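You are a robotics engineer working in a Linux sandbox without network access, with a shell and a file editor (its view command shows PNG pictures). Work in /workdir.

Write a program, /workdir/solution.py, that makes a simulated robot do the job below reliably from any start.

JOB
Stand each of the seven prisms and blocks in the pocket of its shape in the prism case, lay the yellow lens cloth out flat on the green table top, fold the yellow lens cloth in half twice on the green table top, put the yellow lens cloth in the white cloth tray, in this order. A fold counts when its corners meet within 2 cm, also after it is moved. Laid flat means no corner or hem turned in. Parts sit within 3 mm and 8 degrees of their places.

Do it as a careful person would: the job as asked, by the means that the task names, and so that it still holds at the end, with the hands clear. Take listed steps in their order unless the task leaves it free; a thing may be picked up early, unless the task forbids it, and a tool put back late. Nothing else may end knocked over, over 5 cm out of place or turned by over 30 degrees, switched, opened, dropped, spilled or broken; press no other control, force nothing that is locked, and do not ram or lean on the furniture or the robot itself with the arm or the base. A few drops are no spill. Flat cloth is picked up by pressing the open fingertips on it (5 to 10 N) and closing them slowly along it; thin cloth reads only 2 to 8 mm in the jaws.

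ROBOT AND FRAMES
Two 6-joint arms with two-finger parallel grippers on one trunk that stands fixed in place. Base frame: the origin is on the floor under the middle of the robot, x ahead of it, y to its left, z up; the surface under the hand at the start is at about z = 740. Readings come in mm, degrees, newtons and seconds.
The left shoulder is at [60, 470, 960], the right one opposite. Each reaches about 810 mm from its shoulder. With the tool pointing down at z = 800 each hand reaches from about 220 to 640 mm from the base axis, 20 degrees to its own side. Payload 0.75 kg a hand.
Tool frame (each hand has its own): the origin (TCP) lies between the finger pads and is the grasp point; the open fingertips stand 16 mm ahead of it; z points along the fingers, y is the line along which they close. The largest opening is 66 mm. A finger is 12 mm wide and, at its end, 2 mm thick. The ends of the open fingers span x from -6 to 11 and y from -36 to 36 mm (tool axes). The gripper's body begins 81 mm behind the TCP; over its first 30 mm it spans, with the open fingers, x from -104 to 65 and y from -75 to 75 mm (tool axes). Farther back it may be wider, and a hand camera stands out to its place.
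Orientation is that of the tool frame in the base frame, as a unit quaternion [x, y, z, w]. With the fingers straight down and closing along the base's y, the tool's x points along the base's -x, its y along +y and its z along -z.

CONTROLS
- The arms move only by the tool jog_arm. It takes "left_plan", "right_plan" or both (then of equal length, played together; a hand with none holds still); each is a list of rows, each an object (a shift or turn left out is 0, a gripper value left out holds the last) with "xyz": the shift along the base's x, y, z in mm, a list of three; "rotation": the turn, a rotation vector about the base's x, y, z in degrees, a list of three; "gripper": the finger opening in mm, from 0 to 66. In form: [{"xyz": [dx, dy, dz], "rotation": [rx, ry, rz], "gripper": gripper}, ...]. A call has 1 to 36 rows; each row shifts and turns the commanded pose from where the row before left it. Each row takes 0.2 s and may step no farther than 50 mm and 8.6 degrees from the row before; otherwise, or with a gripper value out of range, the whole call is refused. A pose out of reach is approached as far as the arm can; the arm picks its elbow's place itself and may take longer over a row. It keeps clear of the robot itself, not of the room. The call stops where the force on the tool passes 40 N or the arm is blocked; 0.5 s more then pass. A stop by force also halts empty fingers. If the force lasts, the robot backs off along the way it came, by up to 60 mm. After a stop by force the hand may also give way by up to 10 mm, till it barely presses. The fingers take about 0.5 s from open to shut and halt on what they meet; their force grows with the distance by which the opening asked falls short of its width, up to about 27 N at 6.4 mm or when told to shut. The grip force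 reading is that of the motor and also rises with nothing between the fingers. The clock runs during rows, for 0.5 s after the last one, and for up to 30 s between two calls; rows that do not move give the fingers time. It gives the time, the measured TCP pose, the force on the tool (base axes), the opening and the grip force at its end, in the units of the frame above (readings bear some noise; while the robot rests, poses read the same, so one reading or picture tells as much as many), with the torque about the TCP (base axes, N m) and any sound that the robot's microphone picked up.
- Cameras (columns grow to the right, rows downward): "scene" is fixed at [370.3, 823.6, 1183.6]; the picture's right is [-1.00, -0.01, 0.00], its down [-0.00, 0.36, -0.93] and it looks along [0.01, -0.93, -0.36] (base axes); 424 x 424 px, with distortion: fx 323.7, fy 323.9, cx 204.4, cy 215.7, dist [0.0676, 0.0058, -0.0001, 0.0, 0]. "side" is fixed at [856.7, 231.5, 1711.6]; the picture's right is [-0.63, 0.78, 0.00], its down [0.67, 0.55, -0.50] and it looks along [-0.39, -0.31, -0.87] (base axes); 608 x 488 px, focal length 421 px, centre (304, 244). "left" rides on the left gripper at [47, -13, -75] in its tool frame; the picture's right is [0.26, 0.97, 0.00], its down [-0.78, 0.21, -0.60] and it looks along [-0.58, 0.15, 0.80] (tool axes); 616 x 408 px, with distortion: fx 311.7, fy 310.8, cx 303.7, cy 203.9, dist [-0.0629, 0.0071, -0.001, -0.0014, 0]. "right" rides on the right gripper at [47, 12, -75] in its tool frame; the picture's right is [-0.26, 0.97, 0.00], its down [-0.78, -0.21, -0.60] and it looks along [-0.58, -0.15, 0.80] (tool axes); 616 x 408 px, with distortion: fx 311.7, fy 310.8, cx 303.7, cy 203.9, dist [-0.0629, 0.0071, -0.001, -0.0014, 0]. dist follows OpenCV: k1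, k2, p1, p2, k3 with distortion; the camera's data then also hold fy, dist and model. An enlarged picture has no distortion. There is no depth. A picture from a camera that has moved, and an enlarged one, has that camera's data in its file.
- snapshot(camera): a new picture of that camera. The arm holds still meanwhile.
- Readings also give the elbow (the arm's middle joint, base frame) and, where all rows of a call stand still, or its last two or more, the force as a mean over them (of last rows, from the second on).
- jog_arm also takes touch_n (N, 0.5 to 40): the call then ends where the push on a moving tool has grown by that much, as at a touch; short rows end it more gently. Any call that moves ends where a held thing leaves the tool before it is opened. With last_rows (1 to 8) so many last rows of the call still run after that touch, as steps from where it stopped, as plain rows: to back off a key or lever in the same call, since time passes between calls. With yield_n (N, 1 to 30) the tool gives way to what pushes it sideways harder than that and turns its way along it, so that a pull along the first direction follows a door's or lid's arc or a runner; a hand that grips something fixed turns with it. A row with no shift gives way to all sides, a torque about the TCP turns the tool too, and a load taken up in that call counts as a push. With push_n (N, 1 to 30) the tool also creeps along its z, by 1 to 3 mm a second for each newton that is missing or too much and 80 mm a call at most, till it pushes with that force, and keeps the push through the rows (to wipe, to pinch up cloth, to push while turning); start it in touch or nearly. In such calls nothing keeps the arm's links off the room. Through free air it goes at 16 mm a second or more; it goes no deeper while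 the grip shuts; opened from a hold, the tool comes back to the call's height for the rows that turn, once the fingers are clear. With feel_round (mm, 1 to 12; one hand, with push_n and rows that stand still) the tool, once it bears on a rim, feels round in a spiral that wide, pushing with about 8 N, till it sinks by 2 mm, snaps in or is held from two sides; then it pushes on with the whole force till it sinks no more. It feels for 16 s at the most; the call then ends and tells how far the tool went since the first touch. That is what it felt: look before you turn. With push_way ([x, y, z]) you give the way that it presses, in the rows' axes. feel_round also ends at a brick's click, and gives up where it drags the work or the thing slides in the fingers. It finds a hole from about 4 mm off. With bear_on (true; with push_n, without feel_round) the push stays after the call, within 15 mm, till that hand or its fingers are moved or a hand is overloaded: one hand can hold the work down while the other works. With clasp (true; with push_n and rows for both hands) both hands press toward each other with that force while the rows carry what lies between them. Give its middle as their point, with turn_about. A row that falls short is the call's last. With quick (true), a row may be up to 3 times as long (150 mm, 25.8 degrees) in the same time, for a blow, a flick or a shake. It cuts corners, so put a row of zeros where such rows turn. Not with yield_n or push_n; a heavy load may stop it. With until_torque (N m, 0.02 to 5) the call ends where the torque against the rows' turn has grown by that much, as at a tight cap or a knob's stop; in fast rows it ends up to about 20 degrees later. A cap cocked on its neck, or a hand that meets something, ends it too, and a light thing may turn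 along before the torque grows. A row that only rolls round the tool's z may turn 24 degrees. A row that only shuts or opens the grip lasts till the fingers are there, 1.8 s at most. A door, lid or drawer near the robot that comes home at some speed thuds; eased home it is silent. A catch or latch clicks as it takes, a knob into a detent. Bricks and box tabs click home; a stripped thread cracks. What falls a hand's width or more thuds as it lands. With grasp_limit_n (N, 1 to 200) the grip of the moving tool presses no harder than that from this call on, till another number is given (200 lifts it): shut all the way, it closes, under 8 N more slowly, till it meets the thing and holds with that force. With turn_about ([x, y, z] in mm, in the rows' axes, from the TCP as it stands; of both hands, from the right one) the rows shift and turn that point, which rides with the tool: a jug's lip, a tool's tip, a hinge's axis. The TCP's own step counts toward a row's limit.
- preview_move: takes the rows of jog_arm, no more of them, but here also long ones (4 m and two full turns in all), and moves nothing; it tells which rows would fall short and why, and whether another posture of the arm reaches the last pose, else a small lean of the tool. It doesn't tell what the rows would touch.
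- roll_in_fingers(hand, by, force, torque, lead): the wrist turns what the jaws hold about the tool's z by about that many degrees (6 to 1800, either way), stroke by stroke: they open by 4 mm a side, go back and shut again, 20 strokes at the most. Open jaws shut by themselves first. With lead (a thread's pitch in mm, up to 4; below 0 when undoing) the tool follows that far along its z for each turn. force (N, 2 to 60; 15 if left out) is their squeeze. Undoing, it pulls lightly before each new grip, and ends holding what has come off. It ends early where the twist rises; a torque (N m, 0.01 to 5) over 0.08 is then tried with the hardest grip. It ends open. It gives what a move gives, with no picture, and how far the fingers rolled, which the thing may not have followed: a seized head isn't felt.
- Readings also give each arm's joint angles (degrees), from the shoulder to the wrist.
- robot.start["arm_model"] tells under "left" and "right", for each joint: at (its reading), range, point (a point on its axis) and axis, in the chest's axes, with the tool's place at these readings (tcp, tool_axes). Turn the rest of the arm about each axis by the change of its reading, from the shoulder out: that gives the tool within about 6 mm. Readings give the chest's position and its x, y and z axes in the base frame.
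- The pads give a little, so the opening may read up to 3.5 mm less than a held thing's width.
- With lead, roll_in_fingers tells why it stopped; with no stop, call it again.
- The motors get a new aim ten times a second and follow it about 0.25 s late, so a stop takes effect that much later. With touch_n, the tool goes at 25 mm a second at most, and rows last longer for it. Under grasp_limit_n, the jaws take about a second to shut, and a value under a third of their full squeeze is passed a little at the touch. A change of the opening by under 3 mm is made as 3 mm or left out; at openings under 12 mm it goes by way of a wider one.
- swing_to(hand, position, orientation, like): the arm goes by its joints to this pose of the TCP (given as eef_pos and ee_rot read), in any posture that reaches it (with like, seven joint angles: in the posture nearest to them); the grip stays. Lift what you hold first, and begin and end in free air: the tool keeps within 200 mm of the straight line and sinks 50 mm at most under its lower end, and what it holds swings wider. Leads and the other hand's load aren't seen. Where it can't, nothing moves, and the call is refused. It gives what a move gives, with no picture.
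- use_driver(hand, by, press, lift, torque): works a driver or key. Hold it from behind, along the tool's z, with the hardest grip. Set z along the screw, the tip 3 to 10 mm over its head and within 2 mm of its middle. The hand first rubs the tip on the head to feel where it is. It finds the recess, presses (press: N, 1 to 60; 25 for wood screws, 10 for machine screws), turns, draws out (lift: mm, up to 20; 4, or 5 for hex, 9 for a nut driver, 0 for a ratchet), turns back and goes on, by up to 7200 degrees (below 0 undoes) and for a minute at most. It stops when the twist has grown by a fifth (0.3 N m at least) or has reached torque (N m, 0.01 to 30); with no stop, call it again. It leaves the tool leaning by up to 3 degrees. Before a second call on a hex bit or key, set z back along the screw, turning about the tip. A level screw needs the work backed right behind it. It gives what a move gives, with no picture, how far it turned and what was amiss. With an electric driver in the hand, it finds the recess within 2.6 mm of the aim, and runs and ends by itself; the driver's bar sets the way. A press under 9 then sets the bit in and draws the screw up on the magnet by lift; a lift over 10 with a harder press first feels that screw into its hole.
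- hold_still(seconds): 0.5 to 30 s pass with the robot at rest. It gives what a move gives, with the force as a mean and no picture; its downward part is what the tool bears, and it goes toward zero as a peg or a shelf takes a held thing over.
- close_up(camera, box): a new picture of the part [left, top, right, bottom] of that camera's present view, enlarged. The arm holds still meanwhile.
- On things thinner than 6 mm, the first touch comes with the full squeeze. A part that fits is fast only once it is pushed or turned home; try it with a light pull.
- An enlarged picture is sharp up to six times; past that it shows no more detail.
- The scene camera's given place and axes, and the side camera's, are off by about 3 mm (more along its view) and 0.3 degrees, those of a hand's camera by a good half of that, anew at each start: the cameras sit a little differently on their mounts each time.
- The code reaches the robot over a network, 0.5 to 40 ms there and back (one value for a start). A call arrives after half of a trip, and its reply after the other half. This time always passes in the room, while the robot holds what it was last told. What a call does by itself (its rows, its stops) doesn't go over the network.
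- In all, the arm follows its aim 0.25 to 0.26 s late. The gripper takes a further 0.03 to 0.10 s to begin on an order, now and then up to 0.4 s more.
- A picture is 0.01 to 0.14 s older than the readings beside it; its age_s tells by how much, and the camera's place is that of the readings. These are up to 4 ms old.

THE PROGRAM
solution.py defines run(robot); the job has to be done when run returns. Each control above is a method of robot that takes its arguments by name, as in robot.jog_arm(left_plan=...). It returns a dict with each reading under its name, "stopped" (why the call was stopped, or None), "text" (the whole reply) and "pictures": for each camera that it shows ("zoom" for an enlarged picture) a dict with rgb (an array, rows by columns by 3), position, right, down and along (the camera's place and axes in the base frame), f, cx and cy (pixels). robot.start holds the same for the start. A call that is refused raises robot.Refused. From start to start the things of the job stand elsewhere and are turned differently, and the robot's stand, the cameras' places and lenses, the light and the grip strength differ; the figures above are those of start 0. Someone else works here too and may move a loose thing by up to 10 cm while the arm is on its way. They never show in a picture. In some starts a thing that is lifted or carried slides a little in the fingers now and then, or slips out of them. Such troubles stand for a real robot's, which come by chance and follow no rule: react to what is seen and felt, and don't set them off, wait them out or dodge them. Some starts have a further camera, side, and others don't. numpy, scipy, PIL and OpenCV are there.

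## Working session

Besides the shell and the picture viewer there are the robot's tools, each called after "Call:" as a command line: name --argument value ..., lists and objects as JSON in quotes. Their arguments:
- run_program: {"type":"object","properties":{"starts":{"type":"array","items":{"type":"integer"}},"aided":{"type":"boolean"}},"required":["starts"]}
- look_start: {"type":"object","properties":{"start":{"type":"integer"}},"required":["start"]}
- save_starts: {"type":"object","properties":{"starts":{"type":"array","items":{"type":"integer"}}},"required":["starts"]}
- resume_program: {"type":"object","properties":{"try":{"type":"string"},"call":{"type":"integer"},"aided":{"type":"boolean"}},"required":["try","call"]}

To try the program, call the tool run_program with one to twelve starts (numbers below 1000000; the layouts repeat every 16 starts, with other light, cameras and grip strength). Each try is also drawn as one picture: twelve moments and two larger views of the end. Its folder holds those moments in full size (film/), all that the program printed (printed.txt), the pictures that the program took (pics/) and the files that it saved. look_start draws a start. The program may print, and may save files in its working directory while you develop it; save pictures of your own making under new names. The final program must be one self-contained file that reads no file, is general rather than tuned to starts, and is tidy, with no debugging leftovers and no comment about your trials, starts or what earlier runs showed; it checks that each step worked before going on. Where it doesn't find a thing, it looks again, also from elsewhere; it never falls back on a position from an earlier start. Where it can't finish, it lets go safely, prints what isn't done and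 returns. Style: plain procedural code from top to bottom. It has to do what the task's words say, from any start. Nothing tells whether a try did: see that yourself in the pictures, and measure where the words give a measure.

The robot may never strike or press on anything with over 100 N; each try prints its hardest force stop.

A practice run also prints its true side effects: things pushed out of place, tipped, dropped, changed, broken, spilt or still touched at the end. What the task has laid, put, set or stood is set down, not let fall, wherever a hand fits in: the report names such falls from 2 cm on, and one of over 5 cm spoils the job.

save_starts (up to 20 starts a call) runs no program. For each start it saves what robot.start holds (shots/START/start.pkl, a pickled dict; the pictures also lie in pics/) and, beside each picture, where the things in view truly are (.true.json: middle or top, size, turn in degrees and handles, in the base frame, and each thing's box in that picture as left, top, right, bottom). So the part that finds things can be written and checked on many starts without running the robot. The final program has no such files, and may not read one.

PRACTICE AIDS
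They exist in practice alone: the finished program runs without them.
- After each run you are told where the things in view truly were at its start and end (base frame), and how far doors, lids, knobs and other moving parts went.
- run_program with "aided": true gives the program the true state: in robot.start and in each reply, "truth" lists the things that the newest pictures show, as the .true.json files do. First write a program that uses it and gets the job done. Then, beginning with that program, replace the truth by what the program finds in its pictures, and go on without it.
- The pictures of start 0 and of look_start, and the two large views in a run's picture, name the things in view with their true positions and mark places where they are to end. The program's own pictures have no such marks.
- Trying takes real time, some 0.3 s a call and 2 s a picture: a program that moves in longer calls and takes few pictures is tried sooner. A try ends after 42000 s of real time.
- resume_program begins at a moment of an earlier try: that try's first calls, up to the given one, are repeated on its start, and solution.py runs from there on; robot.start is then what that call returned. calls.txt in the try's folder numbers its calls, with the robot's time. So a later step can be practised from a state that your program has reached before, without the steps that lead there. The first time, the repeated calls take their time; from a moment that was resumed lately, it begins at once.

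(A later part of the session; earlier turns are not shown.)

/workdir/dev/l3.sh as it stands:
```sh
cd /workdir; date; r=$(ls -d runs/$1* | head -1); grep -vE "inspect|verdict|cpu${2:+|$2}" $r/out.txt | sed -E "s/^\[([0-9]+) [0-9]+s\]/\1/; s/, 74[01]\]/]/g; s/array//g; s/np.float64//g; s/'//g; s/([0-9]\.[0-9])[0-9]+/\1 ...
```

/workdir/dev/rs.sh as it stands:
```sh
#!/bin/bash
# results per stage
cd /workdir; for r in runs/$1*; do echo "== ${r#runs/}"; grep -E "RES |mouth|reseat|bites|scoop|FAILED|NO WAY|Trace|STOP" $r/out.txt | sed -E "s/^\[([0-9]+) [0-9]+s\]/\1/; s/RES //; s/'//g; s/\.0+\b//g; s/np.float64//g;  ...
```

Call:
run_program --starts '[32,33,34,35,37,38,39,40,41,42,46,47]' --aided true

```text
start 32: the program ran to its end; ended at 816 s after 458 calls; force stops 0; side effects: optics tray was pushed out of place; picture: runs/092_start32/film.png
truly, at the start (base frame, mm): prism case middle [592.0, 110.0, 749.0], turned -123.0 degrees; triangular prism middle [319.0, 67.0, 759.0], turned 80.0 degrees; half round block middle [307.0, 275.0, 761.0], turned -98.0 degrees; right angle prism middle [370.0, 285.0, 761.0], turned -80.0 degrees; oblong block middle [303.0, 195.0, 761.0], turned -10.0 degrees; round rod lens middle [398.0, 50.0, 753.0], turned 7.0 degrees; splitter cube middle [365.0, 228.0, 761.0], turned -70.0 degrees; trapezoid prism middle [421.0, 179.0, 755.0], turned -93.0 degrees; yellow lens cloth middle [595.0, -417.0, 765.0], its own corners [[605.0, -320.0, 741.0], [604.0, -425.0, 740.0], [601.0, -554.0, 741.0], [546.0, -415.0, 761.0]], 20% lying open; green table top top [635.0, 150.0, 740.0], turned -90.0 degrees; white cloth tray inside top [376.0, -453.0, 743.0], turned -86.0 degrees; black pad middle [335.0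, 200.0, 743.0], turned -90.0 degrees; white cloth tray middle [376.0, -453.0, 752.0], turned -86.0 degrees
truly, at the end (base frame, mm): prism case middle [592.0, 110.0, 749.0], turned -123.0 degrees; triangular prism middle [319.0, 67.0, 759.0], turned 80.0 degrees; half round block middle [307.0, 275.0, 761.0], turned -98.0 degrees; right angle prism middle [370.0, 285.0, 761.0], turned -80.0 degrees; oblong block middle [303.0, 195.0, 761.0], turned -10.0 degrees; round rod lens middle [398.0, 50.0, 753.0], turned 7.0 degrees; splitter cube middle [365.0, 228.0, 761.0], turned -70.0 degrees; trapezoid prism middle [421.0, 179.0, 755.0], turned -93.0 degrees; yellow lens cloth middle [390.0, -189.0, 742.0], its own corners [[545.0, -320.0, 745.0], [274.0, -329.0, 741.0], [251.0, -55.0, 741.0], [500.0, -50.0, 746.0]], 92% lying open; green table top top [635.0, 150.0, 740.0], turned -90.0 degrees; white cloth tray inside top [382.0, -602.0, 743.0], turned -87.0 degrees; black pad middle [335.0, 200.0, 743.0], turned -90.0 degrees
the first fold

start 33: the program ran to its end; ended at 859 s after 483 calls; force stops 0; side effects: optics tray was pushed out of place; picture: runs/092_start33/film.png
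truly, at the start (base frame, mm): prism case middle [589.0, 359.0, 749.0], turned -54.0 degrees; triangular prism middle [312.0, 317.0, 761.0], turned -65.0 degrees; half round block middle [307.0, 475.0, 761.0], turned -98.0 degrees; right angle prism middle [387.0, 527.0, 761.0], turned 12.0 degrees; oblong block middle [303.0, 395.0, 761.0], turned -10.0 degrees; round rod lens middle [398.0, 250.0, 755.0], turned 97.0 degrees; splitter cube middle [365.0, 428.0, 761.0], turned -70.0 degrees; trapezoid prism middle [383.0, 337.0, 761.0], turned 130.0 degrees; yellow lens cloth middle [562.0, -253.0, 755.0], its own corners [[566.0, -176.0, 741.0], [595.0, -231.0, 742.0], [619.0, -382.0, 741.0], [512.0, -257.0, 745.0]], 23% lying open; green table top top [635.0, 350.0, 740.0], turned -90.0 degrees; white cloth tray inside top [383.0, -244.0, 743.0], turned -106.0 degrees; white cloth tray middle [383.0, -244.0, 752.0], turned -106.0 degrees; black pad middle [335.0, 400.0, 743.0], turned -90.0 degrees
truly, at the end (base frame, mm): prism case middle [589.0, 359.0, 749.0], turned -54.0 degrees; triangular prism middle [312.0, 317.0, 761.0], turned -65.0 degrees; half round block middle [307.0, 475.0, 761.0], turned -98.0 degrees; right angle prism middle [387.0, 527.0, 761.0], turned 12.0 degrees; oblong block middle [303.0, 395.0, 761.0], turned -10.0 degrees; round rod lens middle [398.0, 250.0, 755.0], turned 97.0 degrees; splitter cube middle [365.0, 428.0, 761.0], turned -70.0 degrees; trapezoid prism middle [383.0, 337.0, 761.0], turned 130.0 degrees; yellow lens cloth middle [400.0, -265.0, 755.0], its own corners [[477.0, -233.0, 769.0], [478.0, -226.0, 744.0], [482.0, -227.0, 744.0], [486.0, -235.0, 757.0]], 25% lying open; green table top top [635.0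, 350.0, 740.0], turned -90.0 degrees; white cloth tray inside top [378.0, -326.0, 743.0], turned -111.0 degrees; black pad middle [335.0, 400.0, 743.0], turned -90.0 degrees; white cloth tray middle [378.0, -326.0, 752.0], turned -111.0 degrees
None

start 34: the program ran to its end; ended at 348 s after 192 calls; force stops 0; side effects: optics tray was pushed out of place; picture: runs/092_start34/film.png
truly, at the start (base frame, mm): prism case middle [595.0, 148.0, 749.0], turned 59.0 degrees; triangular prism middle [310.0, 96.0, 761.0], turned 166.0 degrees; half round block middle [312.0, 303.0, 761.0], turned 87.0 degrees; right angle prism middle [392.0, 304.0, 761.0], turned 145.0 degrees; oblong block middle [308.0, 196.0, 761.0], turned -10.0 degrees; round rod lens middle [400.0, 104.0, 761.0], turned -106.0 degrees; splitter cube middle [359.0, 234.0, 761.0], turned 96.0 degrees; trapezoid prism middle [388.0, 161.0, 761.0], turned 113.0 degrees; yellow lens cloth middle [555.0, -416.0, 763.0], its own corners [[520.0, -325.0, 741.0], [560.0, -422.0, 740.0], [642.0, -512.0, 741.0], [488.0, -449.0, 762.0]], 21% lying open; green table top top [635.0, 150.0, 740.0], turned -90.0 degrees; white cloth tray inside top [369.0, -392.0, 743.0], turned -79.0 degrees; white cloth tray middle [369.0, -392.0, 752.0], turned -79.0 degrees; black pad middle [340.0, 201.0, 743.0], turned -90.0 degrees
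truly, at the end (base frame, mm): prism case middle [595.0, 148.0, 749.0], turned 59.0 degrees; triangular prism middle [310.0, 96.0, 761.0], turned 166.0 degrees; half round block middle [312.0, 303.0, 761.0], turned 87.0 degrees; right angle prism middle [392.0, 304.0, 761.0], turned 145.0 degrees; oblong block middle [308.0, 196.0, 761.0], turned -10.0 degrees; round rod lens middle [400.0, 104.0, 761.0], turned -106.0 degrees; splitter cube middle [359.0, 234.0, 761.0], turned 96.0 degrees; trapezoid prism middle [388.0, 161.0, 761.0], turned 113.0 degrees; yellow lens cloth middle [415.0, -168.0, 753.0], its own corners [[366.0, -140.0, 742.0], [371.0, -130.0, 742.0], [510.0, -229.0, 741.0], [328.0, -135.0, 745.0]], 29% lying open; green table top top [635.0, 150.0, 740.0], turned -90.0 degrees; white cloth tray inside top [381.0, -568.0, 743.0], turned -79.0 degrees; white cloth tray middle [381.0, -568.0, 752.0], turned -79.0 degrees; black pad middle [340.0, 201.0, 743.0], turned -90.0 degrees
the first fold

start 35: the program ran to its end; ended at 1123 s after 592 calls; force stops 0; side effects: optics tray was pushed out of place; picture: runs/092_start35/film.png
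truly, at the start (base frame, mm): prism case middle [593.0, 361.0, 749.0], turned 171.0 degrees; triangular prism middle [308.0, 332.0, 761.0], turned -164.0 degrees; half round block middle [307.0, 475.0, 761.0], turned -98.0 degrees; right angle prism middle [384.0, 513.0, 761.0], turned -52.0 degrees; oblong block middle [303.0, 395.0, 761.0], turned -10.0 degrees; round rod lens middle [385.0, 339.0, 761.0], turned 2.0 degrees; splitter cube middle [365.0, 428.0, 761.0], turned -70.0 degrees; trapezoid prism middle [410.0, 398.0, 757.0], turned -96.0 degrees; yellow lens cloth middle [576.0, -271.0, 758.0], its own corners [[520.0, -188.0, 741.0], [578.0, -225.0, 741.0], [642.0, -384.0, 741.0], [526.0, -318.0, 741.0]], 24% lying open; green table top top [635.0, 350.0, 740.0], turned -90.0 degrees; white cloth tray inside top [384.0, -163.0, 743.0], turned -104.0 degrees; white cloth tray middle [384.0, -163.0, 752.0], turned -104.0 degrees; black pad middle [335.0, 400.0, 743.0], turned -90.0 degrees
truly, at the end (base frame, mm): prism case middle [593.0, 361.0, 749.0], turned 171.0 degrees; triangular prism middle [308.0, 332.0, 761.0], turned -164.0 degrees; half round block middle [307.0, 475.0, 761.0], turned -98.0 degrees; right angle prism middle [384.0, 513.0, 761.0], turned -52.0 degrees; oblong block middle [303.0, 395.0, 761.0], turned -10.0 degrees; round rod lens middle [385.0, 339.0, 761.0], turned 2.0 degrees; splitter cube middle [365.0, 428.0, 761.0], turned -70.0 degrees; trapezoid prism middle [410.0, 398.0, 757.0], turned -96.0 degrees; yellow lens cloth middle [420.0, -3.0, 742.0], its own corners [[568.0, 139.0, 743.0], [309.0, 129.0, 741.0], [280.0, -135.0, 749.0], [543.0, -125.0, 758.0]], 93% lying open; green table top top [635.0, 350.0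, 740.0], turned -90.0 degrees; white cloth tray inside top [367.0, -422.0, 743.0], turned -104.0 degrees
the first fold

start 37: the program ran to its end; ended at 951 s after 562 calls; force stops 1, the hardest at 40 N; side effects: none; picture: runs/092_start37/film.png
truly, at the start (base frame, mm): prism case middle [575.0, 342.0, 749.0], turned 96.0 degrees; triangular prism middle [302.0, 299.0, 761.0], turned -60.0 degrees; half round block middle [307.0, 475.0, 761.0], turned -98.0 degrees; right angle prism middle [348.0, 543.0, 758.0], turned 105.0 degrees; oblong block middle [300.0, 366.0, 761.0], turned -161.0 degrees; round rod lens middle [375.0, 251.0, 753.0], turned -180.0 degrees; splitter cube middle [413.0, 430.0, 758.0], turned -81.0 degrees; trapezoid prism middle [366.0, 344.0, 761.0], turned -5.0 degrees; yellow lens cloth middle [595.0, -212.0, 760.0], its own corners [[570.0, -127.0, 741.0], [598.0, -208.0, 740.0], [661.0, -331.0, 741.0], [571.0, -242.0, 765.0]], 19% lying open; green table top top [635.0, 350.0, 740.0], turned -90.0 degrees; white cloth tray inside top [394.0, -195.0, 743.0], turned -98.0 degrees; black pad middle [335.0, 400.0, 743.0], turned -90.0 degrees; white cloth tray middle [394.0, -195.0, 752.0], turned -98.0 degrees
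truly, at the end (base frame, mm): prism case middle [575.0, 342.0, 749.0], turned 95.0 degrees; triangular prism middle [302.0, 299.0, 761.0], turned -60.0 degrees; half round block middle [307.0, 475.0, 761.0], turned -98.0 degrees; right angle prism middle [348.0, 543.0, 758.0], turned 105.0 degrees; oblong block middle [300.0, 366.0, 761.0], turned -161.0 degrees; round rod lens middle [375.0, 251.0, 753.0], turned -180.0 degrees; splitter cube middle [413.0, 430.0, 758.0], turned -81.0 degrees; trapezoid prism middle [366.0, 344.0, 761.0], turned -5.0 degrees; yellow lens cloth middle [410.0, -189.0, 748.0], its own corners [[476.0, -127.0, 751.0], [462.0, -133.0, 749.0], [487.0, -134.0, 747.0], [500.0, -145.0, 748.0]], 26% lying open; green table top top [635.0, 350.0, 740.0], turned -90.0 degrees; white cloth tray inside top [409.0, -198.0, 743.0], turned -100.0 degrees; white cloth tray middle [409.0, -198.0, 752.0], turned -100.0 degrees
None

start 38: the program ran to its end; ended at 619 s after 347 calls; force stops 0; side effects: optics tray was pushed out of place; picture: runs/092_start38/film.png
truly, at the start (base frame, mm): prism case middle [563.0, 422.0, 749.0], turned 102.0 degrees; triangular prism middle [301.0, 303.0, 761.0], turned -25.0 degrees; half round block middle [306.0, 475.0, 761.0], turned -98.0 degrees; right angle prism middle [384.0, 506.0, 761.0], turned -7.0 degrees; oblong block middle [303.0, 395.0, 761.0], turned -10.0 degrees; round rod lens middle [394.0, 251.0, 755.0], turned 120.0 degrees; splitter cube middle [365.0, 428.0, 761.0], turned -70.0 degrees; trapezoid prism middle [387.0, 361.0, 761.0], turned -44.0 degrees; yellow lens cloth middle [612.0, -292.0, 757.0], its own corners [[560.0, -193.0, 741.0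], [637.0, -259.0, 741.0], [694.0, -429.0, 741.0], [574.0, -267.0, 763.0]], 22% lying open; green table top top [635.0, 350.0, 740.0], turned -90.0 degrees; white cloth tray inside top [380.0, -208.0, 743.0], turned -76.0 degrees; white cloth tray middle [380.0, -208.0, 752.0], turned -76.0 degrees; black pad middle [335.0, 400.0, 743.0], turned -90.0 degrees
truly, at the end (base frame, mm): prism case middle [563.0, 422.0, 749.0], turned 102.0 degrees; triangular prism middle [293.0, 319.0, 761.0], turned -67.0 degrees; half round block middle [306.0, 475.0, 761.0], turned -98.0 degrees; right angle prism middle [384.0, 506.0, 761.0], turned -7.0 degrees; oblong block middle [303.0, 395.0, 761.0], turned -10.0 degrees; round rod lens middle [394.0, 251.0, 755.0], turned 120.0 degrees; splitter cube middle [365.0, 428.0, 761.0], turned -70.0 degrees; trapezoid prism middle [387.0, 361.0, 761.0], turned -44.0 degrees; yellow lens cloth middle [427.0, -4.0, 743.0], its own corners [[579.0, 40.0, 743.0], [301.0, 64.0, 749.0], [292.0, 66.0, 753.0], [576.0, 39.0, 744.0]], 47% lying open; green table top top [635.0, 350.0, 740.0], turned -90.0 degrees; white cloth tray inside top [402.0, -418.0, 743.0], turned -75.0 degrees
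the second fold

start 39: the program ran to its end; ended at 1033 s after 575 calls; force stops 0; side effects: optics tray was pushed out of place; picture: runs/092_start39/film.png
truly, at the start (base frame, mm): prism case middle [563.0, 272.0, 749.0], turned 98.0 degrees; triangular prism middle [318.0, 314.0, 761.0], turned -59.0 degrees; half round block middle [296.0, 469.0, 761.0], turned -92.0 degrees; right angle prism middle [358.0, 486.0, 761.0], turned -74.0 degrees; oblong block middle [300.0, 374.0, 761.0], turned -44.0 degrees; round rod lens middle [384.0, 281.0, 761.0], turned 101.0 degrees; splitter cube middle [359.0, 429.0, 761.0], turned -64.0 degrees; trapezoid prism middle [365.0, 367.0, 761.0], turned -96.0 degrees; yellow lens cloth middle [584.0, -218.0, 763.0], its own corners [[542.0, -127.0, 741.0], [592.0, -215.0, 740.0], [653.0, -335.0, 741.0], [535.0, -246.0, 741.0]], 20% lying open; green table top top [635.0, 350.0, 740.0], turned -90.0 degrees; white cloth tray inside top [376.0, -202.0, 743.0], turned -100.0 degrees; black pad middle [332.0, 398.0, 743.0], turned -84.0 degrees; white cloth tray middle [376.0, -202.0, 752.0], turned -100.0 degrees
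truly, at the end (base frame, mm): prism case middle [563.0, 272.0, 749.0], turned 98.0 degrees; triangular prism middle [318.0, 314.0, 761.0], turned -59.0 degrees; half round block middle [296.0, 469.0, 761.0], turned -92.0 degrees; right angle prism middle [358.0, 486.0, 761.0], turned -74.0 degrees; oblong block middle [300.0, 374.0, 761.0], turned -44.0 degrees; round rod lens middle [384.0, 281.0, 761.0], turned 101.0 degrees; splitter cube middle [359.0, 429.0, 761.0], turned -64.0 degrees; trapezoid prism middle [365.0, 367.0, 761.0], turned -96.0 degrees; yellow lens cloth middle [354.0, -97.0, 742.0], its own corners [[214.0, -29.0, 735.0], [211.0, -36.0, 737.0], [489.0, -24.0, 748.0], [495.0, -37.0, 752.0]], 50% lying open; green table top top [635.0, 350.0, 740.0], turned -90.0 degrees; white cloth tray inside top [361.0, -493.0, 743.0], turned -99.0 degrees; white cloth tray middle [361.0, -493.0, 752.0], turned -99.0 degrees; black pad middle [332.0, 398.0, 743.0], turned -84.0 degrees
the second fold

start 40: the program ran to its end; ended at 944 s after 542 calls; force stops 0; side effects: optics tray was pushed out of place; picture: runs/092_start40/film.png
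truly, at the start (base frame, mm): prism case middle [551.0, 357.0, 749.0], turned 96.0 degrees; triangular prism middle [317.0, 320.0, 761.0], turned -65.0 degrees; half round block middle [310.0, 477.0, 761.0], turned -98.0 degrees; right angle prism middle [403.0, 532.0, 760.0], turned 130.0 degrees; oblong block middle [307.0, 398.0, 761.0], turned -10.0 degrees; round rod lens middle [372.0, 311.0, 761.0], turned -90.0 degrees; splitter cube middle [373.0, 450.0, 761.0], turned 51.0 degrees; trapezoid prism middle [385.0, 394.0, 761.0], turned -141.0 degrees; yellow lens cloth middle [597.0, -279.0, 757.0], its own corners [[603.0, -200.0, 741.0], [621.0, -272.0, 741.0], [589.0, -413.0, 742.0], [564.0, -297.0, 766.0]], 19% lying open; green table top top [635.0, 350.0, 740.0], turned -90.0 degrees; white cloth tray inside top [393.0, -221.0, 743.0], turned -102.0 degrees; black pad middle [339.0, 403.0, 743.0], turned -90.0 degrees; white cloth tray middle [393.0, -221.0, 752.0], turned -102.0 degrees
truly, at the end (base frame, mm): prism case middle [551.0, 357.0, 749.0], turned 96.0 degrees; triangular prism middle [317.0, 320.0, 761.0], turned -65.0 degrees; half round block middle [310.0, 477.0, 761.0], turned -98.0 degrees; right angle prism middle [403.0, 532.0, 760.0], turned 130.0 degrees; oblong block middle [307.0, 398.0, 761.0], turned -10.0 degrees; round rod lens middle [372.0, 311.0, 761.0], turned -90.0 degrees; splitter cube middle [373.0, 450.0, 761.0], turned 51.0 degrees; trapezoid prism middle [385.0, 394.0, 761.0], turned -141.0 degrees; yellow lens cloth middle [392.0, -243.0, 751.0], its own corners [[481.0, -193.0, 754.0], [466.0, -188.0, 757.0], [451.0, -194.0, 752.0], [464.0, -192.0, 755.0]], 25% lying open; green table top top [635.0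, 350.0, 740.0], turned -90.0 degrees; white cloth tray inside top [398.0, -275.0, 743.0], turned -104.0 degrees; black pad middle [339.0, 403.0, 743.0], turned -90.0 degrees; white cloth tray middle [398.0, -275.0, 752.0], turned -104.0 degrees
None

start 41: the program ran to its end; ended at 842 s after 488 calls; force stops 0; side effects: none; picture: runs/092_start41/film.png
truly, at the start (base frame, mm): prism case middle [569.0, 392.0, 749.0], turned -59.0 degrees; triangular prism middle [315.0, 281.0, 761.0], turned 114.0 degrees; half round block middle [309.0, 476.0, 761.0], turned -99.0 degrees; right angle prism middle [373.0, 485.0, 761.0], turned -81.0 degrees; oblong block middle [304.0, 396.0, 761.0], turned -11.0 degrees; round rod lens middle [386.0, 278.0, 761.0], turned 14.0 degrees; splitter cube middle [367.0, 428.0, 761.0], turned -71.0 degrees; trapezoid prism middle [366.0, 366.0, 761.0], turned -103.0 degrees; yellow lens cloth middle [656.0, -263.0, 757.0], its own corners [[602.0, -205.0, 741.0], [672.0, -231.0, 741.0], [726.0, -388.0, 741.0], [670.0, -214.0, 746.0]], 20% lying open; green table top top [635.0, 350.0, 740.0], turned -90.0 degrees; white cloth tray inside top [387.0, -147.0, 743.0], turned -72.0 degrees; white cloth tray middle [387.0, -147.0, 752.0], turned -72.0 degrees; black pad middle [337.0, 400.0, 743.0], turned -91.0 degrees
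truly, at the end (base frame, mm): prism case middle [569.0, 392.0, 749.0], turned -59.0 degrees; triangular prism middle [309.0, 283.0, 761.0], turned 119.0 degrees; half round block middle [309.0, 476.0, 761.0], turned -99.0 degrees; right angle prism middle [373.0, 485.0, 761.0], turned -81.0 degrees; oblong block middle [304.0, 396.0, 761.0], turned -11.0 degrees; round rod lens middle [386.0, 279.0, 761.0], turned 14.0 degrees; splitter cube middle [367.0, 428.0, 761.0], turned -71.0 degrees; trapezoid prism middle [366.0, 366.0, 761.0], turned -103.0 degrees; yellow lens cloth middle [361.0, -164.0, 748.0], its own corners [[398.0, -71.0, 745.0], [392.0, -91.0, 746.0], [349.0, -72.0, 766.0], [370.0, -95.0, 746.0]], 29% lying open; green table top top [635.0, 350.0, 740.0], turned -90.0 degrees; white cloth tray inside top [370.0, -175.0, 743.0], turned -63.0 degrees; white cloth tray middle [370.0, -175.0, 752.0], turned -63.0 degrees
None

start 42: the program ran to its end; ended at 1102 s after 584 calls; force stops 0; side effects: optics tray was pushed out of place; picture: runs/092_start42/film.png
truly, at the start (base frame, mm): prism case middle [564.0, 441.0, 749.0], turned -11.0 degrees; triangular prism middle [309.0, 318.0, 761.0], turned -66.0 degrees; half round block middle [307.0, 475.0, 761.0], turned -99.0 degrees; right angle prism middle [371.0, 484.0, 761.0], turned -81.0 degrees; oblong block middle [302.0, 396.0, 761.0], turned -11.0 degrees; round rod lens middle [354.0, 380.0, 761.0], turned -103.0 degrees; splitter cube middle [364.0, 427.0, 761.0], turned -71.0 degrees; trapezoid prism middle [489.0, 299.0, 755.0], turned -176.0 degrees; yellow lens cloth middle [583.0, -275.0, 758.0], its own corners [[530.0, -202.0, 741.0],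 [605.0, -255.0, 740.0], [648.0, -397.0, 741.0], [555.0, -252.0, 778.0]], 20% lying open; green table top top [635.0, 350.0, 740.0], turned -90.0 degrees; white cloth tray inside top [370.0, -211.0, 743.0], turned -83.0 degrees; white cloth tray middle [370.0, -211.0, 752.0], turned -83.0 degrees; black pad middle [334.0, 400.0, 743.0], turned -91.0 degrees
truly, at the end (base frame, mm): prism case middle [564.0, 441.0, 749.0], turned -11.0 degrees; triangular prism middle [309.0, 318.0, 761.0], turned -66.0 degrees; half round block middle [307.0, 475.0, 761.0], turned -99.0 degrees; right angle prism middle [371.0, 484.0, 761.0], turned -81.0 degrees; oblong block middle [302.0, 396.0, 761.0], turned -11.0 degrees; round rod lens middle [354.0, 380.0, 761.0], turned -103.0 degrees; splitter cube middle [364.0, 427.0, 761.0], turned -71.0 degrees; trapezoid prism middle [489.0, 299.0, 755.0], turned -176.0 degrees; yellow lens cloth middle [389.0, -17.0, 747.0], its own corners [[457.0, 36.0, 748.0], [473.0, 70.0, 740.0], [447.0, 27.0, 741.0], [282.0, -141.0, 753.0]], 43% lying open; green table top top [635.0, 350.0, 740.0], turned -90.0 degrees; white cloth tray inside top [384.0, -406.0, 743.0], turned -83.0 degrees; white cloth tray middle [384.0, -406.0, 752.0], turned -83.0 degrees
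laying the cloth flat

start 46: the program ran to its end; ended at 1031 s after 551 calls; force stops 0; side effects: optics tray was pushed out of place; picture: runs/092_start46/film.png
truly, at the start (base frame, mm): prism case middle [533.0, 256.0, 749.0], turned -65.0 degrees; triangular prism middle [250.0, 103.0, 749.0], turned 161.0 degrees; half round block middle [281.0, 357.0, 761.0], turned -74.0 degrees; right angle prism middle [346.0, 351.0, 761.0], turned -27.0 degrees; oblong block middle [253.0, 245.0, 761.0], turned -10.0 degrees; round rod lens middle [319.0, 104.0, 755.0], turned -153.0 degrees; splitter cube middle [361.0, 260.0, 758.0], turned -177.0 degrees; trapezoid prism middle [332.0, 203.0, 761.0], turned 172.0 degrees; yellow lens cloth middle [538.0, -396.0, 760.0], its own corners [[531.0, -311.0, 741.0], [566.0, -400.0, 744.0], [564.0, -526.0, 741.0], [509.0, -399.0, 760.0]], 19% lying open; green table top top [585.0, 200.0, 740.0], turned -90.0 degrees; white cloth tray inside top [339.0, -387.0, 743.0], turned -101.0 degrees; black pad middle [285.0, 250.0, 743.0], turned -90.0 degrees; white cloth tray middle [339.0, -387.0, 752.0], turned -101.0 degrees
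truly, at the end (base frame, mm): prism case middle [533.0, 256.0, 749.0], turned -65.0 degrees; triangular prism middle [250.0, 103.0, 749.0], turned 161.0 degrees; half round block middle [281.0, 357.0, 761.0], turned -74.0 degrees; right angle prism middle [346.0, 351.0, 761.0], turned -27.0 degrees; oblong block middle [253.0, 245.0, 761.0], turned -10.0 degrees; round rod lens middle [319.0, 104.0, 755.0], turned -153.0 degrees; splitter cube middle [361.0, 260.0, 758.0], turned -177.0 degrees; trapezoid prism middle [332.0, 203.0, 761.0], turned 172.0 degrees; yellow lens cloth middle [497.0, -70.0, 750.0], its own corners [[328.0, -15.0, 764.0], [454.0, -87.0, 762.0], [662.0, -158.0, 741.0], [506.0, -121.0, 741.0]], 33% lying open; green table top top [585.0, 200.0, 740.0], turned -90.0 degrees; white cloth tray inside top [347.0, -525.0, 743.0], turned -102.0 degrees; black pad middle [285.0, 250.0, 743.0], turned -90.0 degrees; blue t-shirt middle [537.0, 772.0, 784.0], its own corners (two of the hem, then the upper outer ends) [[443.0, 764.0, 743.0], [548.0, 791.0, 742.0], [457.0, 643.0, 752.0], [468.0, 832.0, 741.0]], the middle of its top edge [648.0, 740.0, 745.0], 12% lying open
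the first fold

start 47: the program ran to its end; ended at 1118 s after 608 calls; force stops 0; side effects: optics tray was pushed out of place; picture: runs/092_start47/film.png
truly, at the start (base frame, mm): prism case middle [567.0, 135.0, 749.0], turned 54.0 degrees; triangular prism middle [310.0, 92.0, 761.0], turned -5.0 degrees; half round block middle [298.0, 269.0, 761.0], turned -97.0 degrees; right angle prism middle [362.0, 280.0, 761.0], turned -79.0 degrees; oblong block middle [292.0, 347.0, 751.0], turned -97.0 degrees; round rod lens middle [388.0, 43.0, 753.0], turned 1.0 degrees; splitter cube middle [412.0, 233.0, 752.0], turned 103.0 degrees; trapezoid prism middle [358.0, 161.0, 761.0], turned -101.0 degrees; yellow lens cloth middle [588.0, -404.0, 755.0], its own corners [[531.0, -339.0, 741.0], [600.0, -397.0, 741.0], [668.0, -513.0, 741.0], [558.0, -409.0, 772.0]], 20% lying open; green table top top [635.0, 150.0, 740.0], turned -90.0 degrees; white cloth tray inside top [393.0, -432.0, 743.0], turned -97.0 degrees; black pad middle [328.0, 195.0, 743.0], turned -89.0 degrees; white cloth tray middle [393.0, -432.0, 752.0], turned -97.0 degrees
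truly, at the end (base frame, mm): prism case middle [567.0, 135.0, 749.0], turned 54.0 degrees; triangular prism middle [310.0, 92.0, 761.0], turned -5.0 degrees; half round block middle [298.0, 269.0, 761.0], turned -97.0 degrees; right angle prism middle [362.0, 280.0, 761.0], turned -79.0 degrees; oblong block middle [292.0, 347.0, 751.0], turned -97.0 degrees; round rod lens middle [388.0, 43.0, 753.0], turned 1.0 degrees; splitter cube middle [412.0, 233.0, 752.0], turned 103.0 degrees; trapezoid prism middle [358.0, 161.0, 761.0], turned -101.0 degrees; yellow lens cloth middle [475.0, -112.0, 748.0], its own corners [[350.0, -15.0, 749.0], [616.0, 4.0, 748.0], [436.0, -64.0, 741.0], [385.0, -282.0, 744.0]], 57% lying open; green table top top [635.0, 150.0, 740.0], turned -90.0 degrees; white cloth tray inside top [392.0, -600.0, 743.0], turned -96.0 degrees; white cloth tray middle [392.0, -600.0, 752.0], turned -96.0 degrees; black pad middle [328.0, 195.0, 743.0], turned -89.0 degrees
laying the cloth flat
```

```bash
cd /workdir; dev/rs.sh 092 "brought|RES end|bites" | sed -E 's/mouth (.)[a-z]+ corner/m\1 c/; s/crown /cr/; s/foot /f/; s/height /h/; s/length /L/' | awk '{ if ($2 ~ /^m[lr]/) printf "%s; ", $0; else print }'
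```

```text
== 092_start32
148 STOPPED jog_arm stopped in row 1 (left hand): the held thing left the tool; the commanded pose is now the measured one
173 STOPPED jog_arm stopped in row 4 (left hand): the held thing left the tool; the commanded pose is now the measured one
455 flat max 396 []
458 MEASU[262. 280. 287. 288.] 11
458 fold1 max 396 []
458 FAILED the first fold
458 end max 396 []
== 092_start33
66 STOPPED jog_arm stopped in row 4 (right hand): the held thing left the tool; the commanded pose is now the measured one
153 STOPPED jog_arm stopped in row 23 (left hand): the held thing left the tool; the commanded pose is now the measured one
339 flat max 401 []
342 MEASU[281. 290. 292. 277.] 7
350 ml c 6 cr38 f-2 h7 L34; 351 mr c 2 cr31 f-0 h8.1 L31; 386 MEASU[144. 292. 142. 295.] 8
386 fold1 max 291 [2/1: +17 +7 -7, 3/0: -6 +15 +10]
398 MEASU[299. 140. 291. 148.] 8
406 ml c 8 cr41 f-4 h13.3 L40; 407 mr c 5 cr44 f0 h5.8 L41; 442 MEASU[140. 151. 143. 157.] 7
442 fold2 max 28 [1/0: +11 -2 -5, 2/0: +2 +24 -7, 2/1: -9 +26 -2, 3/0: +8 +15 -7, 3/1: -3 +17 -2, 3/2: +6 -9 +0]
447 MEASU[139. 150. 141. 156.] 6
463 scoop () -> [34.3, -5.8, 0] open 45.9 2.3
474 stowed max 26 [1/0: +0 +7 -25, 2/0: +4 +7 -24, 2/1: +4 +0 +1, 3/0: +8 -1 -12, 3/1: +8 -8 +13, 3/2: +4 -8 +12]
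474 MEASU[153. 151. 139. 141.] 7
474 FAILED None
483 end max 26 [1/0: +1 +7 -25, 2/0: +5 +6 -25, 2/1: +4 -1 +0, 3/0: +9 -2 -12, 3/1: +8 -9 +13, 3/2: +4 -8 +13]
== 092_start34
147 flat max 404 []
150 MEASU[287. 281. 273. 293.] 11
170 ml c 22 cr44 f-1 h10.5 L27; 171 mr c 6 cr42 f-3 h5.4 L38; 185 fold1 max 399 []
185 FAILED the first fold
192 end max 205 [1/0: +5 +10 +0, 3/0: -38 +5 +3, 3/1: -43 -5 +3]
== 092_start35
88 STOPPED jog_arm stopped in row 2 (left hand): the held thing left the tool; the commanded pose is now the measured one
180 STOPPED jog_arm stopped in row 4 (left hand): the held thing left the tool; the commanded pose is now the measured one
551 flat max 396 []
563 MEASU[287. 288. 287. 286.] 13
571 ml c 10 cr63 f1 h1.6 L56; 572 mr c 4 cr36 f2 h0.9 L37; 580 ml c 14 cr63 f0 h4.9 L54; 581 mr c 8 cr31 f2 h5.6 L29; 588 ml c 5 cr41 f5 h4.6 L45; 589 mr c 6 cr31 f2 h3.7 L28; 592 MEASU[285. 289. 288. 288.] 18
592 fold1 max 398 []
592 FAILED the first fold
592 end max 398 []
== 092_start37
352 flat max 399 []
355 MEASU[291. 290. 286. 284.] 7
363 ml c 2 cr53 f-0 h0.8 L52; 364 mr c -0 cr36 f-1 h9.5 L39; 372 ml c 7 cr34 f2 h14.2 L32; 373 mr c -2 cr35 f-1 h8.8 L39; 391 MEASU[289. 284. 287. 292.] 9
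399 ml c 5 cr32 f0 h12.4 L31; 400 mr c 4 cr38 f-2 h11.5 L37; 418 MEASU[290. 285. 285. 294.] 10
426 ml c 5 cr32 f0 h10.9 L30; 427 mr c 2 cr39 f-2 h10.3 L39; 462 MEASU[149. 293. 126. 294.] 12
462 fold1 max 278 [1/0: -13 +4 -12, 3/2: -17 +8 +8]
474 MEASU[289. 150. 288. 130.] 8
482 ml c 3 cr37 f5 h10.9 L38; 483 mr c 4 cr40 f-2 h8.4 L37; 519 MEASU[145. 146. 144. 143.] 11
519 fold2 max 27 [1/0: -4 -22 -1, 2/0: +16 -19 +1, 2/1: +20 +3 +2, 3/0: +20 -18 -1, 3/1: +24 +4 +0, 3/2: +4 +1 -2]
524 MEASU[146. 145. 145. 142.] 11
541 scoop () -> [41.4, -4, 0] open 45.6 2.7
542 STOPPED jog_arm stopped in row 36 (right hand): the force on the tool passed its limit at 40 N (the readings are from after the stop); the command
552 stowed max 41 [1/0: -15 -7 -2, 2/0: +11 -7 -4, 2/1: +26 +0 -2, 3/0: +24 -18 -3, 3/1: +39 -11 -1, 3/2: +13 -11 +1]
552 MEASU[159. 148. 137. 139.] 15
552 FAILED None
562 end max 40 [1/0: -14 -6 -2, 2/0: +11 -7 -4, 2/1: +25 -1 -2, 3/0: +24 -18 -3, 3/1: +38 -12 -1, 3/2: +13 -11 +1]
== 092_start38
287 flat max 405 []
290 MEASU[285. 293. 290. 277.] 8
298 ml c 6 cr28 f-2 h11.1 L28; 299 mr c 8 cr33 f-0 h8.6 L28; 335 MEASU[143. 294. 146. 292.] 4
335 fold1 max 286 [2/1: +2 +6 +4, 3/0: -3 +1 +1]
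347 MEASU[293. 141. 255. 147.] 16
347 fold2 max 288 [2/1: -9 +2 +4, 3/0: -3 -1 +1]
347 FAILED the second fold
347 end max 288 [2/1: -9 +2 +4, 3/0: -3 -1 +1]
== 092_start39
440 flat max 407 []
452 MEASU[279. 289. 286. 286.] 9
460 ml c 4 cr35 f2 h7.4 L32; 468 ml c 2 cr32 f3 h7.4 L32; 469 mr c 5 cr32 f-1 h13.4 L32; 505 MEASU[142. 296. 141. 291.] 7
505 fold1 max 284 [1/0: -11 -3 +0, 3/2: -14 -4 +5]
517 MEASU[292. 146. 291. 143.] 6
525 ml c 5 cr46 f2 h4 L41; 526 mr c 14 cr54 f-0 h1.8 L41; 534 ml c 6 cr45 f10 h3 L40; 535 mr c 20 cr45 f-8 h3.5 L25; 542 ml c 2 cr37 f13 h3.2 L36; 543 mr c 24 cr45 f-9 h9 L30; 546 MEASU[294. 146. 279. 144.] 8
559 ml c 8 cr47 f2 h10.6 L45; 560 mr c 21 cr90 f6 h14.5 L76; 573 fold2 max 277 [1/0: +1 -15 +9, 3/2: +6 -13 +4]
573 FAILED the second fold
575 end max 284 [1/0: -3 -7 +2, 3/2: +6 -13 +4]
== 092_start40
395 flat max 386 []
398 MEASU[278. 278. 284. 288.] 14
406 ml c 2 cr43 f-1 h5.1 L43; 407 mr c 8 cr28 f-0 h6.8 L26; 444 MEASU[140. 283. 138. 289.] 12
444 fold1 max 274 [2/1: +18 +15 +15, 3/0: -6 -13 +3]
456 MEASU[287. 139. 286. 143.] 13
464 ml c 0 cr27 f3 h6.8 L28; 465 mr c 13 cr46 f-5 h12.3 L36; 501 MEASU[130. 148. 147. 140.] 11
501 fold2 max 34 [1/0: -18 -27 -10, 2/0: -28 -12 -2, 2/1: -10 +15 +8, 3/0: -19 -4 -2, 3/1: -1 +23 +8, 3/2: +9 +8 +0]
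506 MEASU[131. 147. 145. 140.] 11
523 scoop () -> [39.2, -1.5, 0] open 45.5 2.6
533 stowed max 31 [1/0: -15 +3 -6, 2/0: -29 -1 -12, 2/1: -14 -4 -6, 3/0: -16 +1 -8, 3/1: -1 -2 -2, 3/2: +13 +2 +4]
533 MEASU[135. 141. 147. 139.] 12
533 FAILED None
542 end max 30 [1/0: -15 +5 +3, 2/0: -30 -1 -2, 2/1: -15 -6 -5, 3/0: -17 +1 +1, 3/1: -2 -4 -2, 3/2: +13 +2 +3]
== 092_start41
233 flat max 408 []
236 MEASU[290. 291. 279. 286.] 17
244 ml c 2 cr57 f-1 h1.5 L56; 245 mr c -2 cr46 f-5 h13.8 L53; 253 ml c 7 cr63 f-4 h0.1 L61; 254 mr c -4 cr45 f-4 h5.6 L52; 262 ml c 12 cr62 f-5 h0.1 L56; 263 mr c -5 cr41 f-1 h2.7 L49; 266 MEASU[275. 296. 291. 285.] 16
274 ml c 3 cr47 f-0 h0.1 L50; 275 mr c 5 cr41 f-1 h7.5 L39; 283 ml c 6 cr74 f2 h4.4 L71; 284 mr c 4 cr42 f-1 h6.1 L42; 292 ml c 6 cr30 f3 h15.5 L30; 293 mr c 2 cr40 f-1 h5.9 L40; 330 MEASU[147. 294. 141. 294.] 6
330 fold1 max 290 [1/0: -14 -8 -2, 3/2: -12 +9 +1]
342 MEASU[294. 146. 293. 141.] 4
350 ml c 4 cr49 f-2 h4.8 L46; 351 mr c 3 cr29 f0 h9.1 L29; 359 ml c 0 cr34 f-2 h5.3 L35; 360 mr c -4 cr24 f-3 h2.6 L28; 367 ml c -8 cr29 f-1 h3.5 L39; 368 mr c 4 cr66 f-5 h9.1 L65; 371 MEASU[294. 146. 277. 145.] 5
379 ml c 0 cr38 f1 h3.4 L39; 380 mr c -2 cr24 f-4 h8 L28; 387 ml c 0 cr42 f-0 h1.7 L44; 388 mr c -7 cr22 f-3 h7.1 L31; 395 ml c 3 cr31 f6 h3.4 L30; 396 mr c -8 cr22 f-6 h4.2 L32; 399 MEASU[287. 144. 289. 145.] 4
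407 ml c 1 cr29 f-4 h6.5 L30; 408 mr c -1 cr26 f1 h5.4 L28; 445 MEASU[143. 148. 140. 146.] 8
445 fold2 max 23 [1/0: -10 -16 +2, 2/0: -9 +2 -1, 2/1: +1 +18 -3, 3/0: -20 -12 -1, 3/1: -10 +4 -3, 3/2: -11 -14 +0]
450 MEASU[145. 148. 140. 146.] 9
467 scoop () -> [34.2, -5.1, 0] open 46 2.6
478 stowed max 54 [1/0: -6 -20 +1, 2/0: -49 +0 +22, 2/1: -43 +20 +21, 3/0: -29 -23 +1, 3/1: -23 -3 +0, 3/2: +20 -23 -21]
478 MEASU[159. 163. 142. 167.] 22
478 FAILED None
488 end max 53 [1/0: -6 -20 +1, 2/0: -49 -1 +21, 2/1: -43 +19 +20, 3/0: -28 -24 +1, 3/1: -22 -4 +0, 3/2: +21 -23 -20]
== 092_start42
111 STOPPED jog_arm stopped in row 4 (left hand): the held thing left the tool; the commanded pose is now the measured one
429 STOPPED jog_arm stopped in row 2 (right hand): the held thing left the tool; the commanded pose is now the measured one
577 STOPPED jog_arm stopped in row 4 (right hand): the held thing left the tool; the commanded pose is now the measured one
584 FAILED laying the cloth flat
584 end max 285 [1/0: +16 +34 -8, 2/0: -10 -9 -7, 2/1: -26 -43 +1]
== 092_start46
518 flat max 398 []
521 MEASU[282. 286. 274. 292.] 12
529 ml c 1 cr40 f8 h11.7 L48; 530 mr c 12 cr36 f-5 h15.3 L35; 544 STOPPED jog_arm stopped in row 8 (left hand): the held thing left the tool; the commanded pose is now the measured one
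544 fold1 max 368 []
544 FAILED the first fold
551 end max 364 [3/1: +52 -34 -21]
== 092_start47
405 STOPPED jog_arm stopped in row 1 (right hand): the held thing left the tool; the commanded pose is now the measured one
608 FAILED laying the cloth flat
608 end max 368 []
```

```bash
cd /workdir && for s in 33 37 39 40 41; do echo == $s; dev/l3.sh 092_start$s "MEASURES|CHECK|probe (in|flipped|turn90)|SEE|rucked|brought" | awk '/RES flat/{f=1} f' | grep -E "probe (shut|landed)|corner (left|right)|RES fold|bites|turn_page" | sed -E 's/probe //; s/bites.*\(([0-9.]+)\)\),right.*\(([0-9.]+)\)\)\}/bites \1 \2/' | cut -c1-150; done
```

```text
== 33
364 shut [[565,126,754|571,-142,752|297,-152,781|298,117,772]] {l: ([335,99,772],1.7),r: ([331,-132,766],1.7)}
364 bites 31.9 28.6 1.7 1.7
372 corner left [ 0.5 22. ] 79 [508.4 110.3 742. ]
373 corner right [20. 7.5] 79 [ 499.7 -137.6 742. ]
381 landed [[503,97,751|494,-164,752|506,-150,761|503,113,767]] {l: ([479,102,755],1.7),r: ([469,-133,755],1.3)}
383 turn_page () -> True open 16.2 15.5
386 RES fold1 max 291 [2/1: +17 +7 -7,3/0: -6 +15 +10]
420 shut [[291,44,771|561,60,747|556,83|282,49,788]] {l: ([320,39,772],1.7),r: ([328,-43,774],1.7)}
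420 bites 37.6 38.7 1.7 1.7
428 corner left [ 8. -0.5] 79 [512. 73.8 742. ]
429 corner right [ 8.5 -4.5] 79 [509.4 -79.1 742. ]
437 landed [[490,44,748|503,55,747|497,78|495,73,754]] {l: ([474,49,754],1.7),r: ([470,-56,755],1.7)}
439 turn_page () -> True open 15.5 15.8
442 RES fold2 max 28 [1/0: +11 -2 -5,2/0: +2 +24 -7,2/1: -9 +26 -2,3/0: +8 +15 -7,3/1: -3 +17 -2,3/2: +6 -9 +0]
463 shut [[491,67,748|507,55,743|497,81|505,73]] {r: ([454,-47,768],2.3)}
== 37
386 shut [[310,-180|582,-147,752|579,117,751|325,84,778]] {l: ([330,74,772],1.9),r: ([351,-155,766],0.0)}
388 bites None 16.0 16.0
413 shut [[321,-170,769|578,-150,752|579,115,751|332,74,776]] {l: ([330,75,774],0.0),r: ([345,-152,767],1.5)}
415 bites None 16.0 15.8
440 shut [[315,-171,777|576,-151,752|578,114,751|326,83,776]] {l: ([327,76,773],1.7),r: ([341,-150,767],1.7)}
440 bites 28.1 36.7 1.7 1.7
448 corner left [-7.5 26.5] 79 [524.6 94.8 742. ]
449 corner right [ 6.5 -6.2] 80 [ 513.9 -179.2 742. ]
457 landed [[521,-177,767|509,-178,752|536,89,747|512,80,759]] {l: ([497,72,756],1.7),r: ([476,-160,755],1.5)}
459 turn_page () -> True open 15.8 15.5
462 RES fold1 max 278 [1/0: -13 +4 -12,3/2: -17 +8 +8]
496 shut [[561,68,755|555,51,752|298,44,779|288,36,773]] {l: ([322,29,773],2.1),r: ([325,-51,770],1.7)}
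496 bites 35.9 35.3 2.1 1.7
504 corner left [15. 2.5] 79 [504.9 52.0 742. ]
505 corner right [12. -2.] 79 [505.1 -77.0 742. ]
514 landed [[499,65,752|495,44,749|513,42,761|515,46,754]] {l: ([470,33,755],1.9),r: ([470,-58,754],1.9)}
516 turn_page () -> True open 15.8 15.8
519 RES fold2 max 27 [1/0: -4 -22 -1,2/0: +16 -19 +1,2/1: +20 +3 +2,3/0: +20 -18 -1,3/1: +24 +4 +0,3/2: +4 +1 -2]
541 shut [[503,67,746|497,44,747|514,56,749|526,51,746]] {r: ([453,-46,769],2.7)}
== 39
482 shut [[561,64,744|297,24,778|274,-203,775|539,-217,751]] {l: ([321,32,771],1.7),r: ([314,-196,769],1.7)}
482 bites 30.1 29.8 1.7 1.7
490 corner left [-4.7 6.5 ] 79 [524.7 55.8 742. ]
491 corner right [10. -4.5] 79 [ 509.0 -228.2 742. ]
500 landed [[524,58,746|504,43,750|505,-211,758|489,-224,751]] {l: ([494,32,755],1.7),r: ([478,-204,755],1.7)}
502 turn_page () -> True open 15.7 16.2
505 RES fold1 max 284 [1/0: -11 -3 +0,3/2: -14 -4 +5]
543 bites None 65.8 66.1
572 shut [[283,-39,756|279,-48,754|547,-3,748|554,-16,752]] {l: ([325,-52,760],2.2),r: ([390,-131,770],1.7)}
572 bites 43.2 73.7 2.2 1.7
573 turn_page () -> False open 2.2 1.7
573 RES fold2 max 277 [1/0: +1 -15 +9,3/2: +6 -13 +4]
== 40
421 shut [[596,135,753|554,-125|307,-88,764|321,131,780]] {l: ([359,116,768],1.5),r: ([330,-98,767],1.8)}
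421 bites 40.7 23.5 1.5 1.8
429 corner left [2.5 7.2] 80 [517.2 137.2 742. ]
430 corner right [7.5 7.8] 80 [ 505.3 -134.8 742. ]
439 landed [[517,146,749|485,-124|502,-96,765|510,128,764]] {l: ([476,115,754],1.5),r: ([483,-110,755],1.8)}
441 turn_page () -> True open 15.8 15.6
444 RES fold1 max 274 [2/1: +18 +15 +15,3/0: -6 -13 +3]
477 shut [[292,61,788|552,41|539,59,759|311,58,789]] {l: ([313,37,771],2.0),r: ([332,-43,768],2.0)}
477 bites 26.4 34.1 2.0 2.0
485 corner left [ 8. 25.5] 79 [511.2 41.7 742. ]
486 corner right [11. -2.2] 80 [507.4 -77.7 742. ]
496 landed [[504,52,767|491,35|479,42,751|480,51,770]] {l: ([484,27,755],1.8),r: ([472,-60,753],2.0)}
498 turn_page () -> True open 15.6 15.8
501 RES fold2 max 34 [1/0: -18 -27 -10,2/0: -28 -12 -2,2/1: -10 +15 +8,3/0: -19 -4 -2,3/1: -1 +23 +8,3/2: +9 +8 +0]
523 shut [[506,80,749|487,55|479,68,750|488,77,750]] {r: ([464,-36,764],2.6)}
== 41
263 bites None 65.9 65.9
306 shut [[279,132,777|528,128|561,-135|295,-120,776]] {l: ([313,119,770],1.6),r: ([322,-114,766],1.6)}
306 bites 28.1 38.1 1.6 1.6
314 corner left [1.5 4.5] 79 [505.1 143.3 742. ]
315 corner right [13.5 -7. ] 79 [ 506.5 -144.0 742. ]
325 landed [[508,137,758|498,131,749|506,-146|490,-134,753]] {l: ([477,120,754],1.6),r: ([468,-121,754],1.6)}
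327 turn_page () -> True open 16.3 15.9
330 RES fold1 max 290 [1/0: -14 -8 -2,3/2: -12 +9 +1]
368 bites None 66.0 66.0
396 bites None 66.0 66.0
421 shut [[270,53,785|284,37,774|548,73|539,61,742]] {l: ([305,34,770],2.0),r: ([305,-51,771],1.9)}
421 bites 28.0 25.7 2.0 1.9
429 corner left [13.7 4. ] 79 [501.2 67.3 742. ]
430 corner right [14. 4.7] 80 [505.8 -68.5 742. ]
440 landed [[502,65,764|493,49,755|497,71|487,59,742]] {l: ([472,46,753],2.0),r: ([478,-48,754],1.8)}
442 turn_page () -> True open 15.9 15.7
445 RES fold2 max 23 [1/0: -10 -16 +2,2/0: -9 +2 -1,2/1: +1 +18 -3,3/0: -20 -12 -1,3/1: -10 +4 -3,3/2: -11 -14 +0]
467 shut [[503,78,743|490,63,744|495,79|485,66]] {r: ([447,-38,765],2.6)}
```

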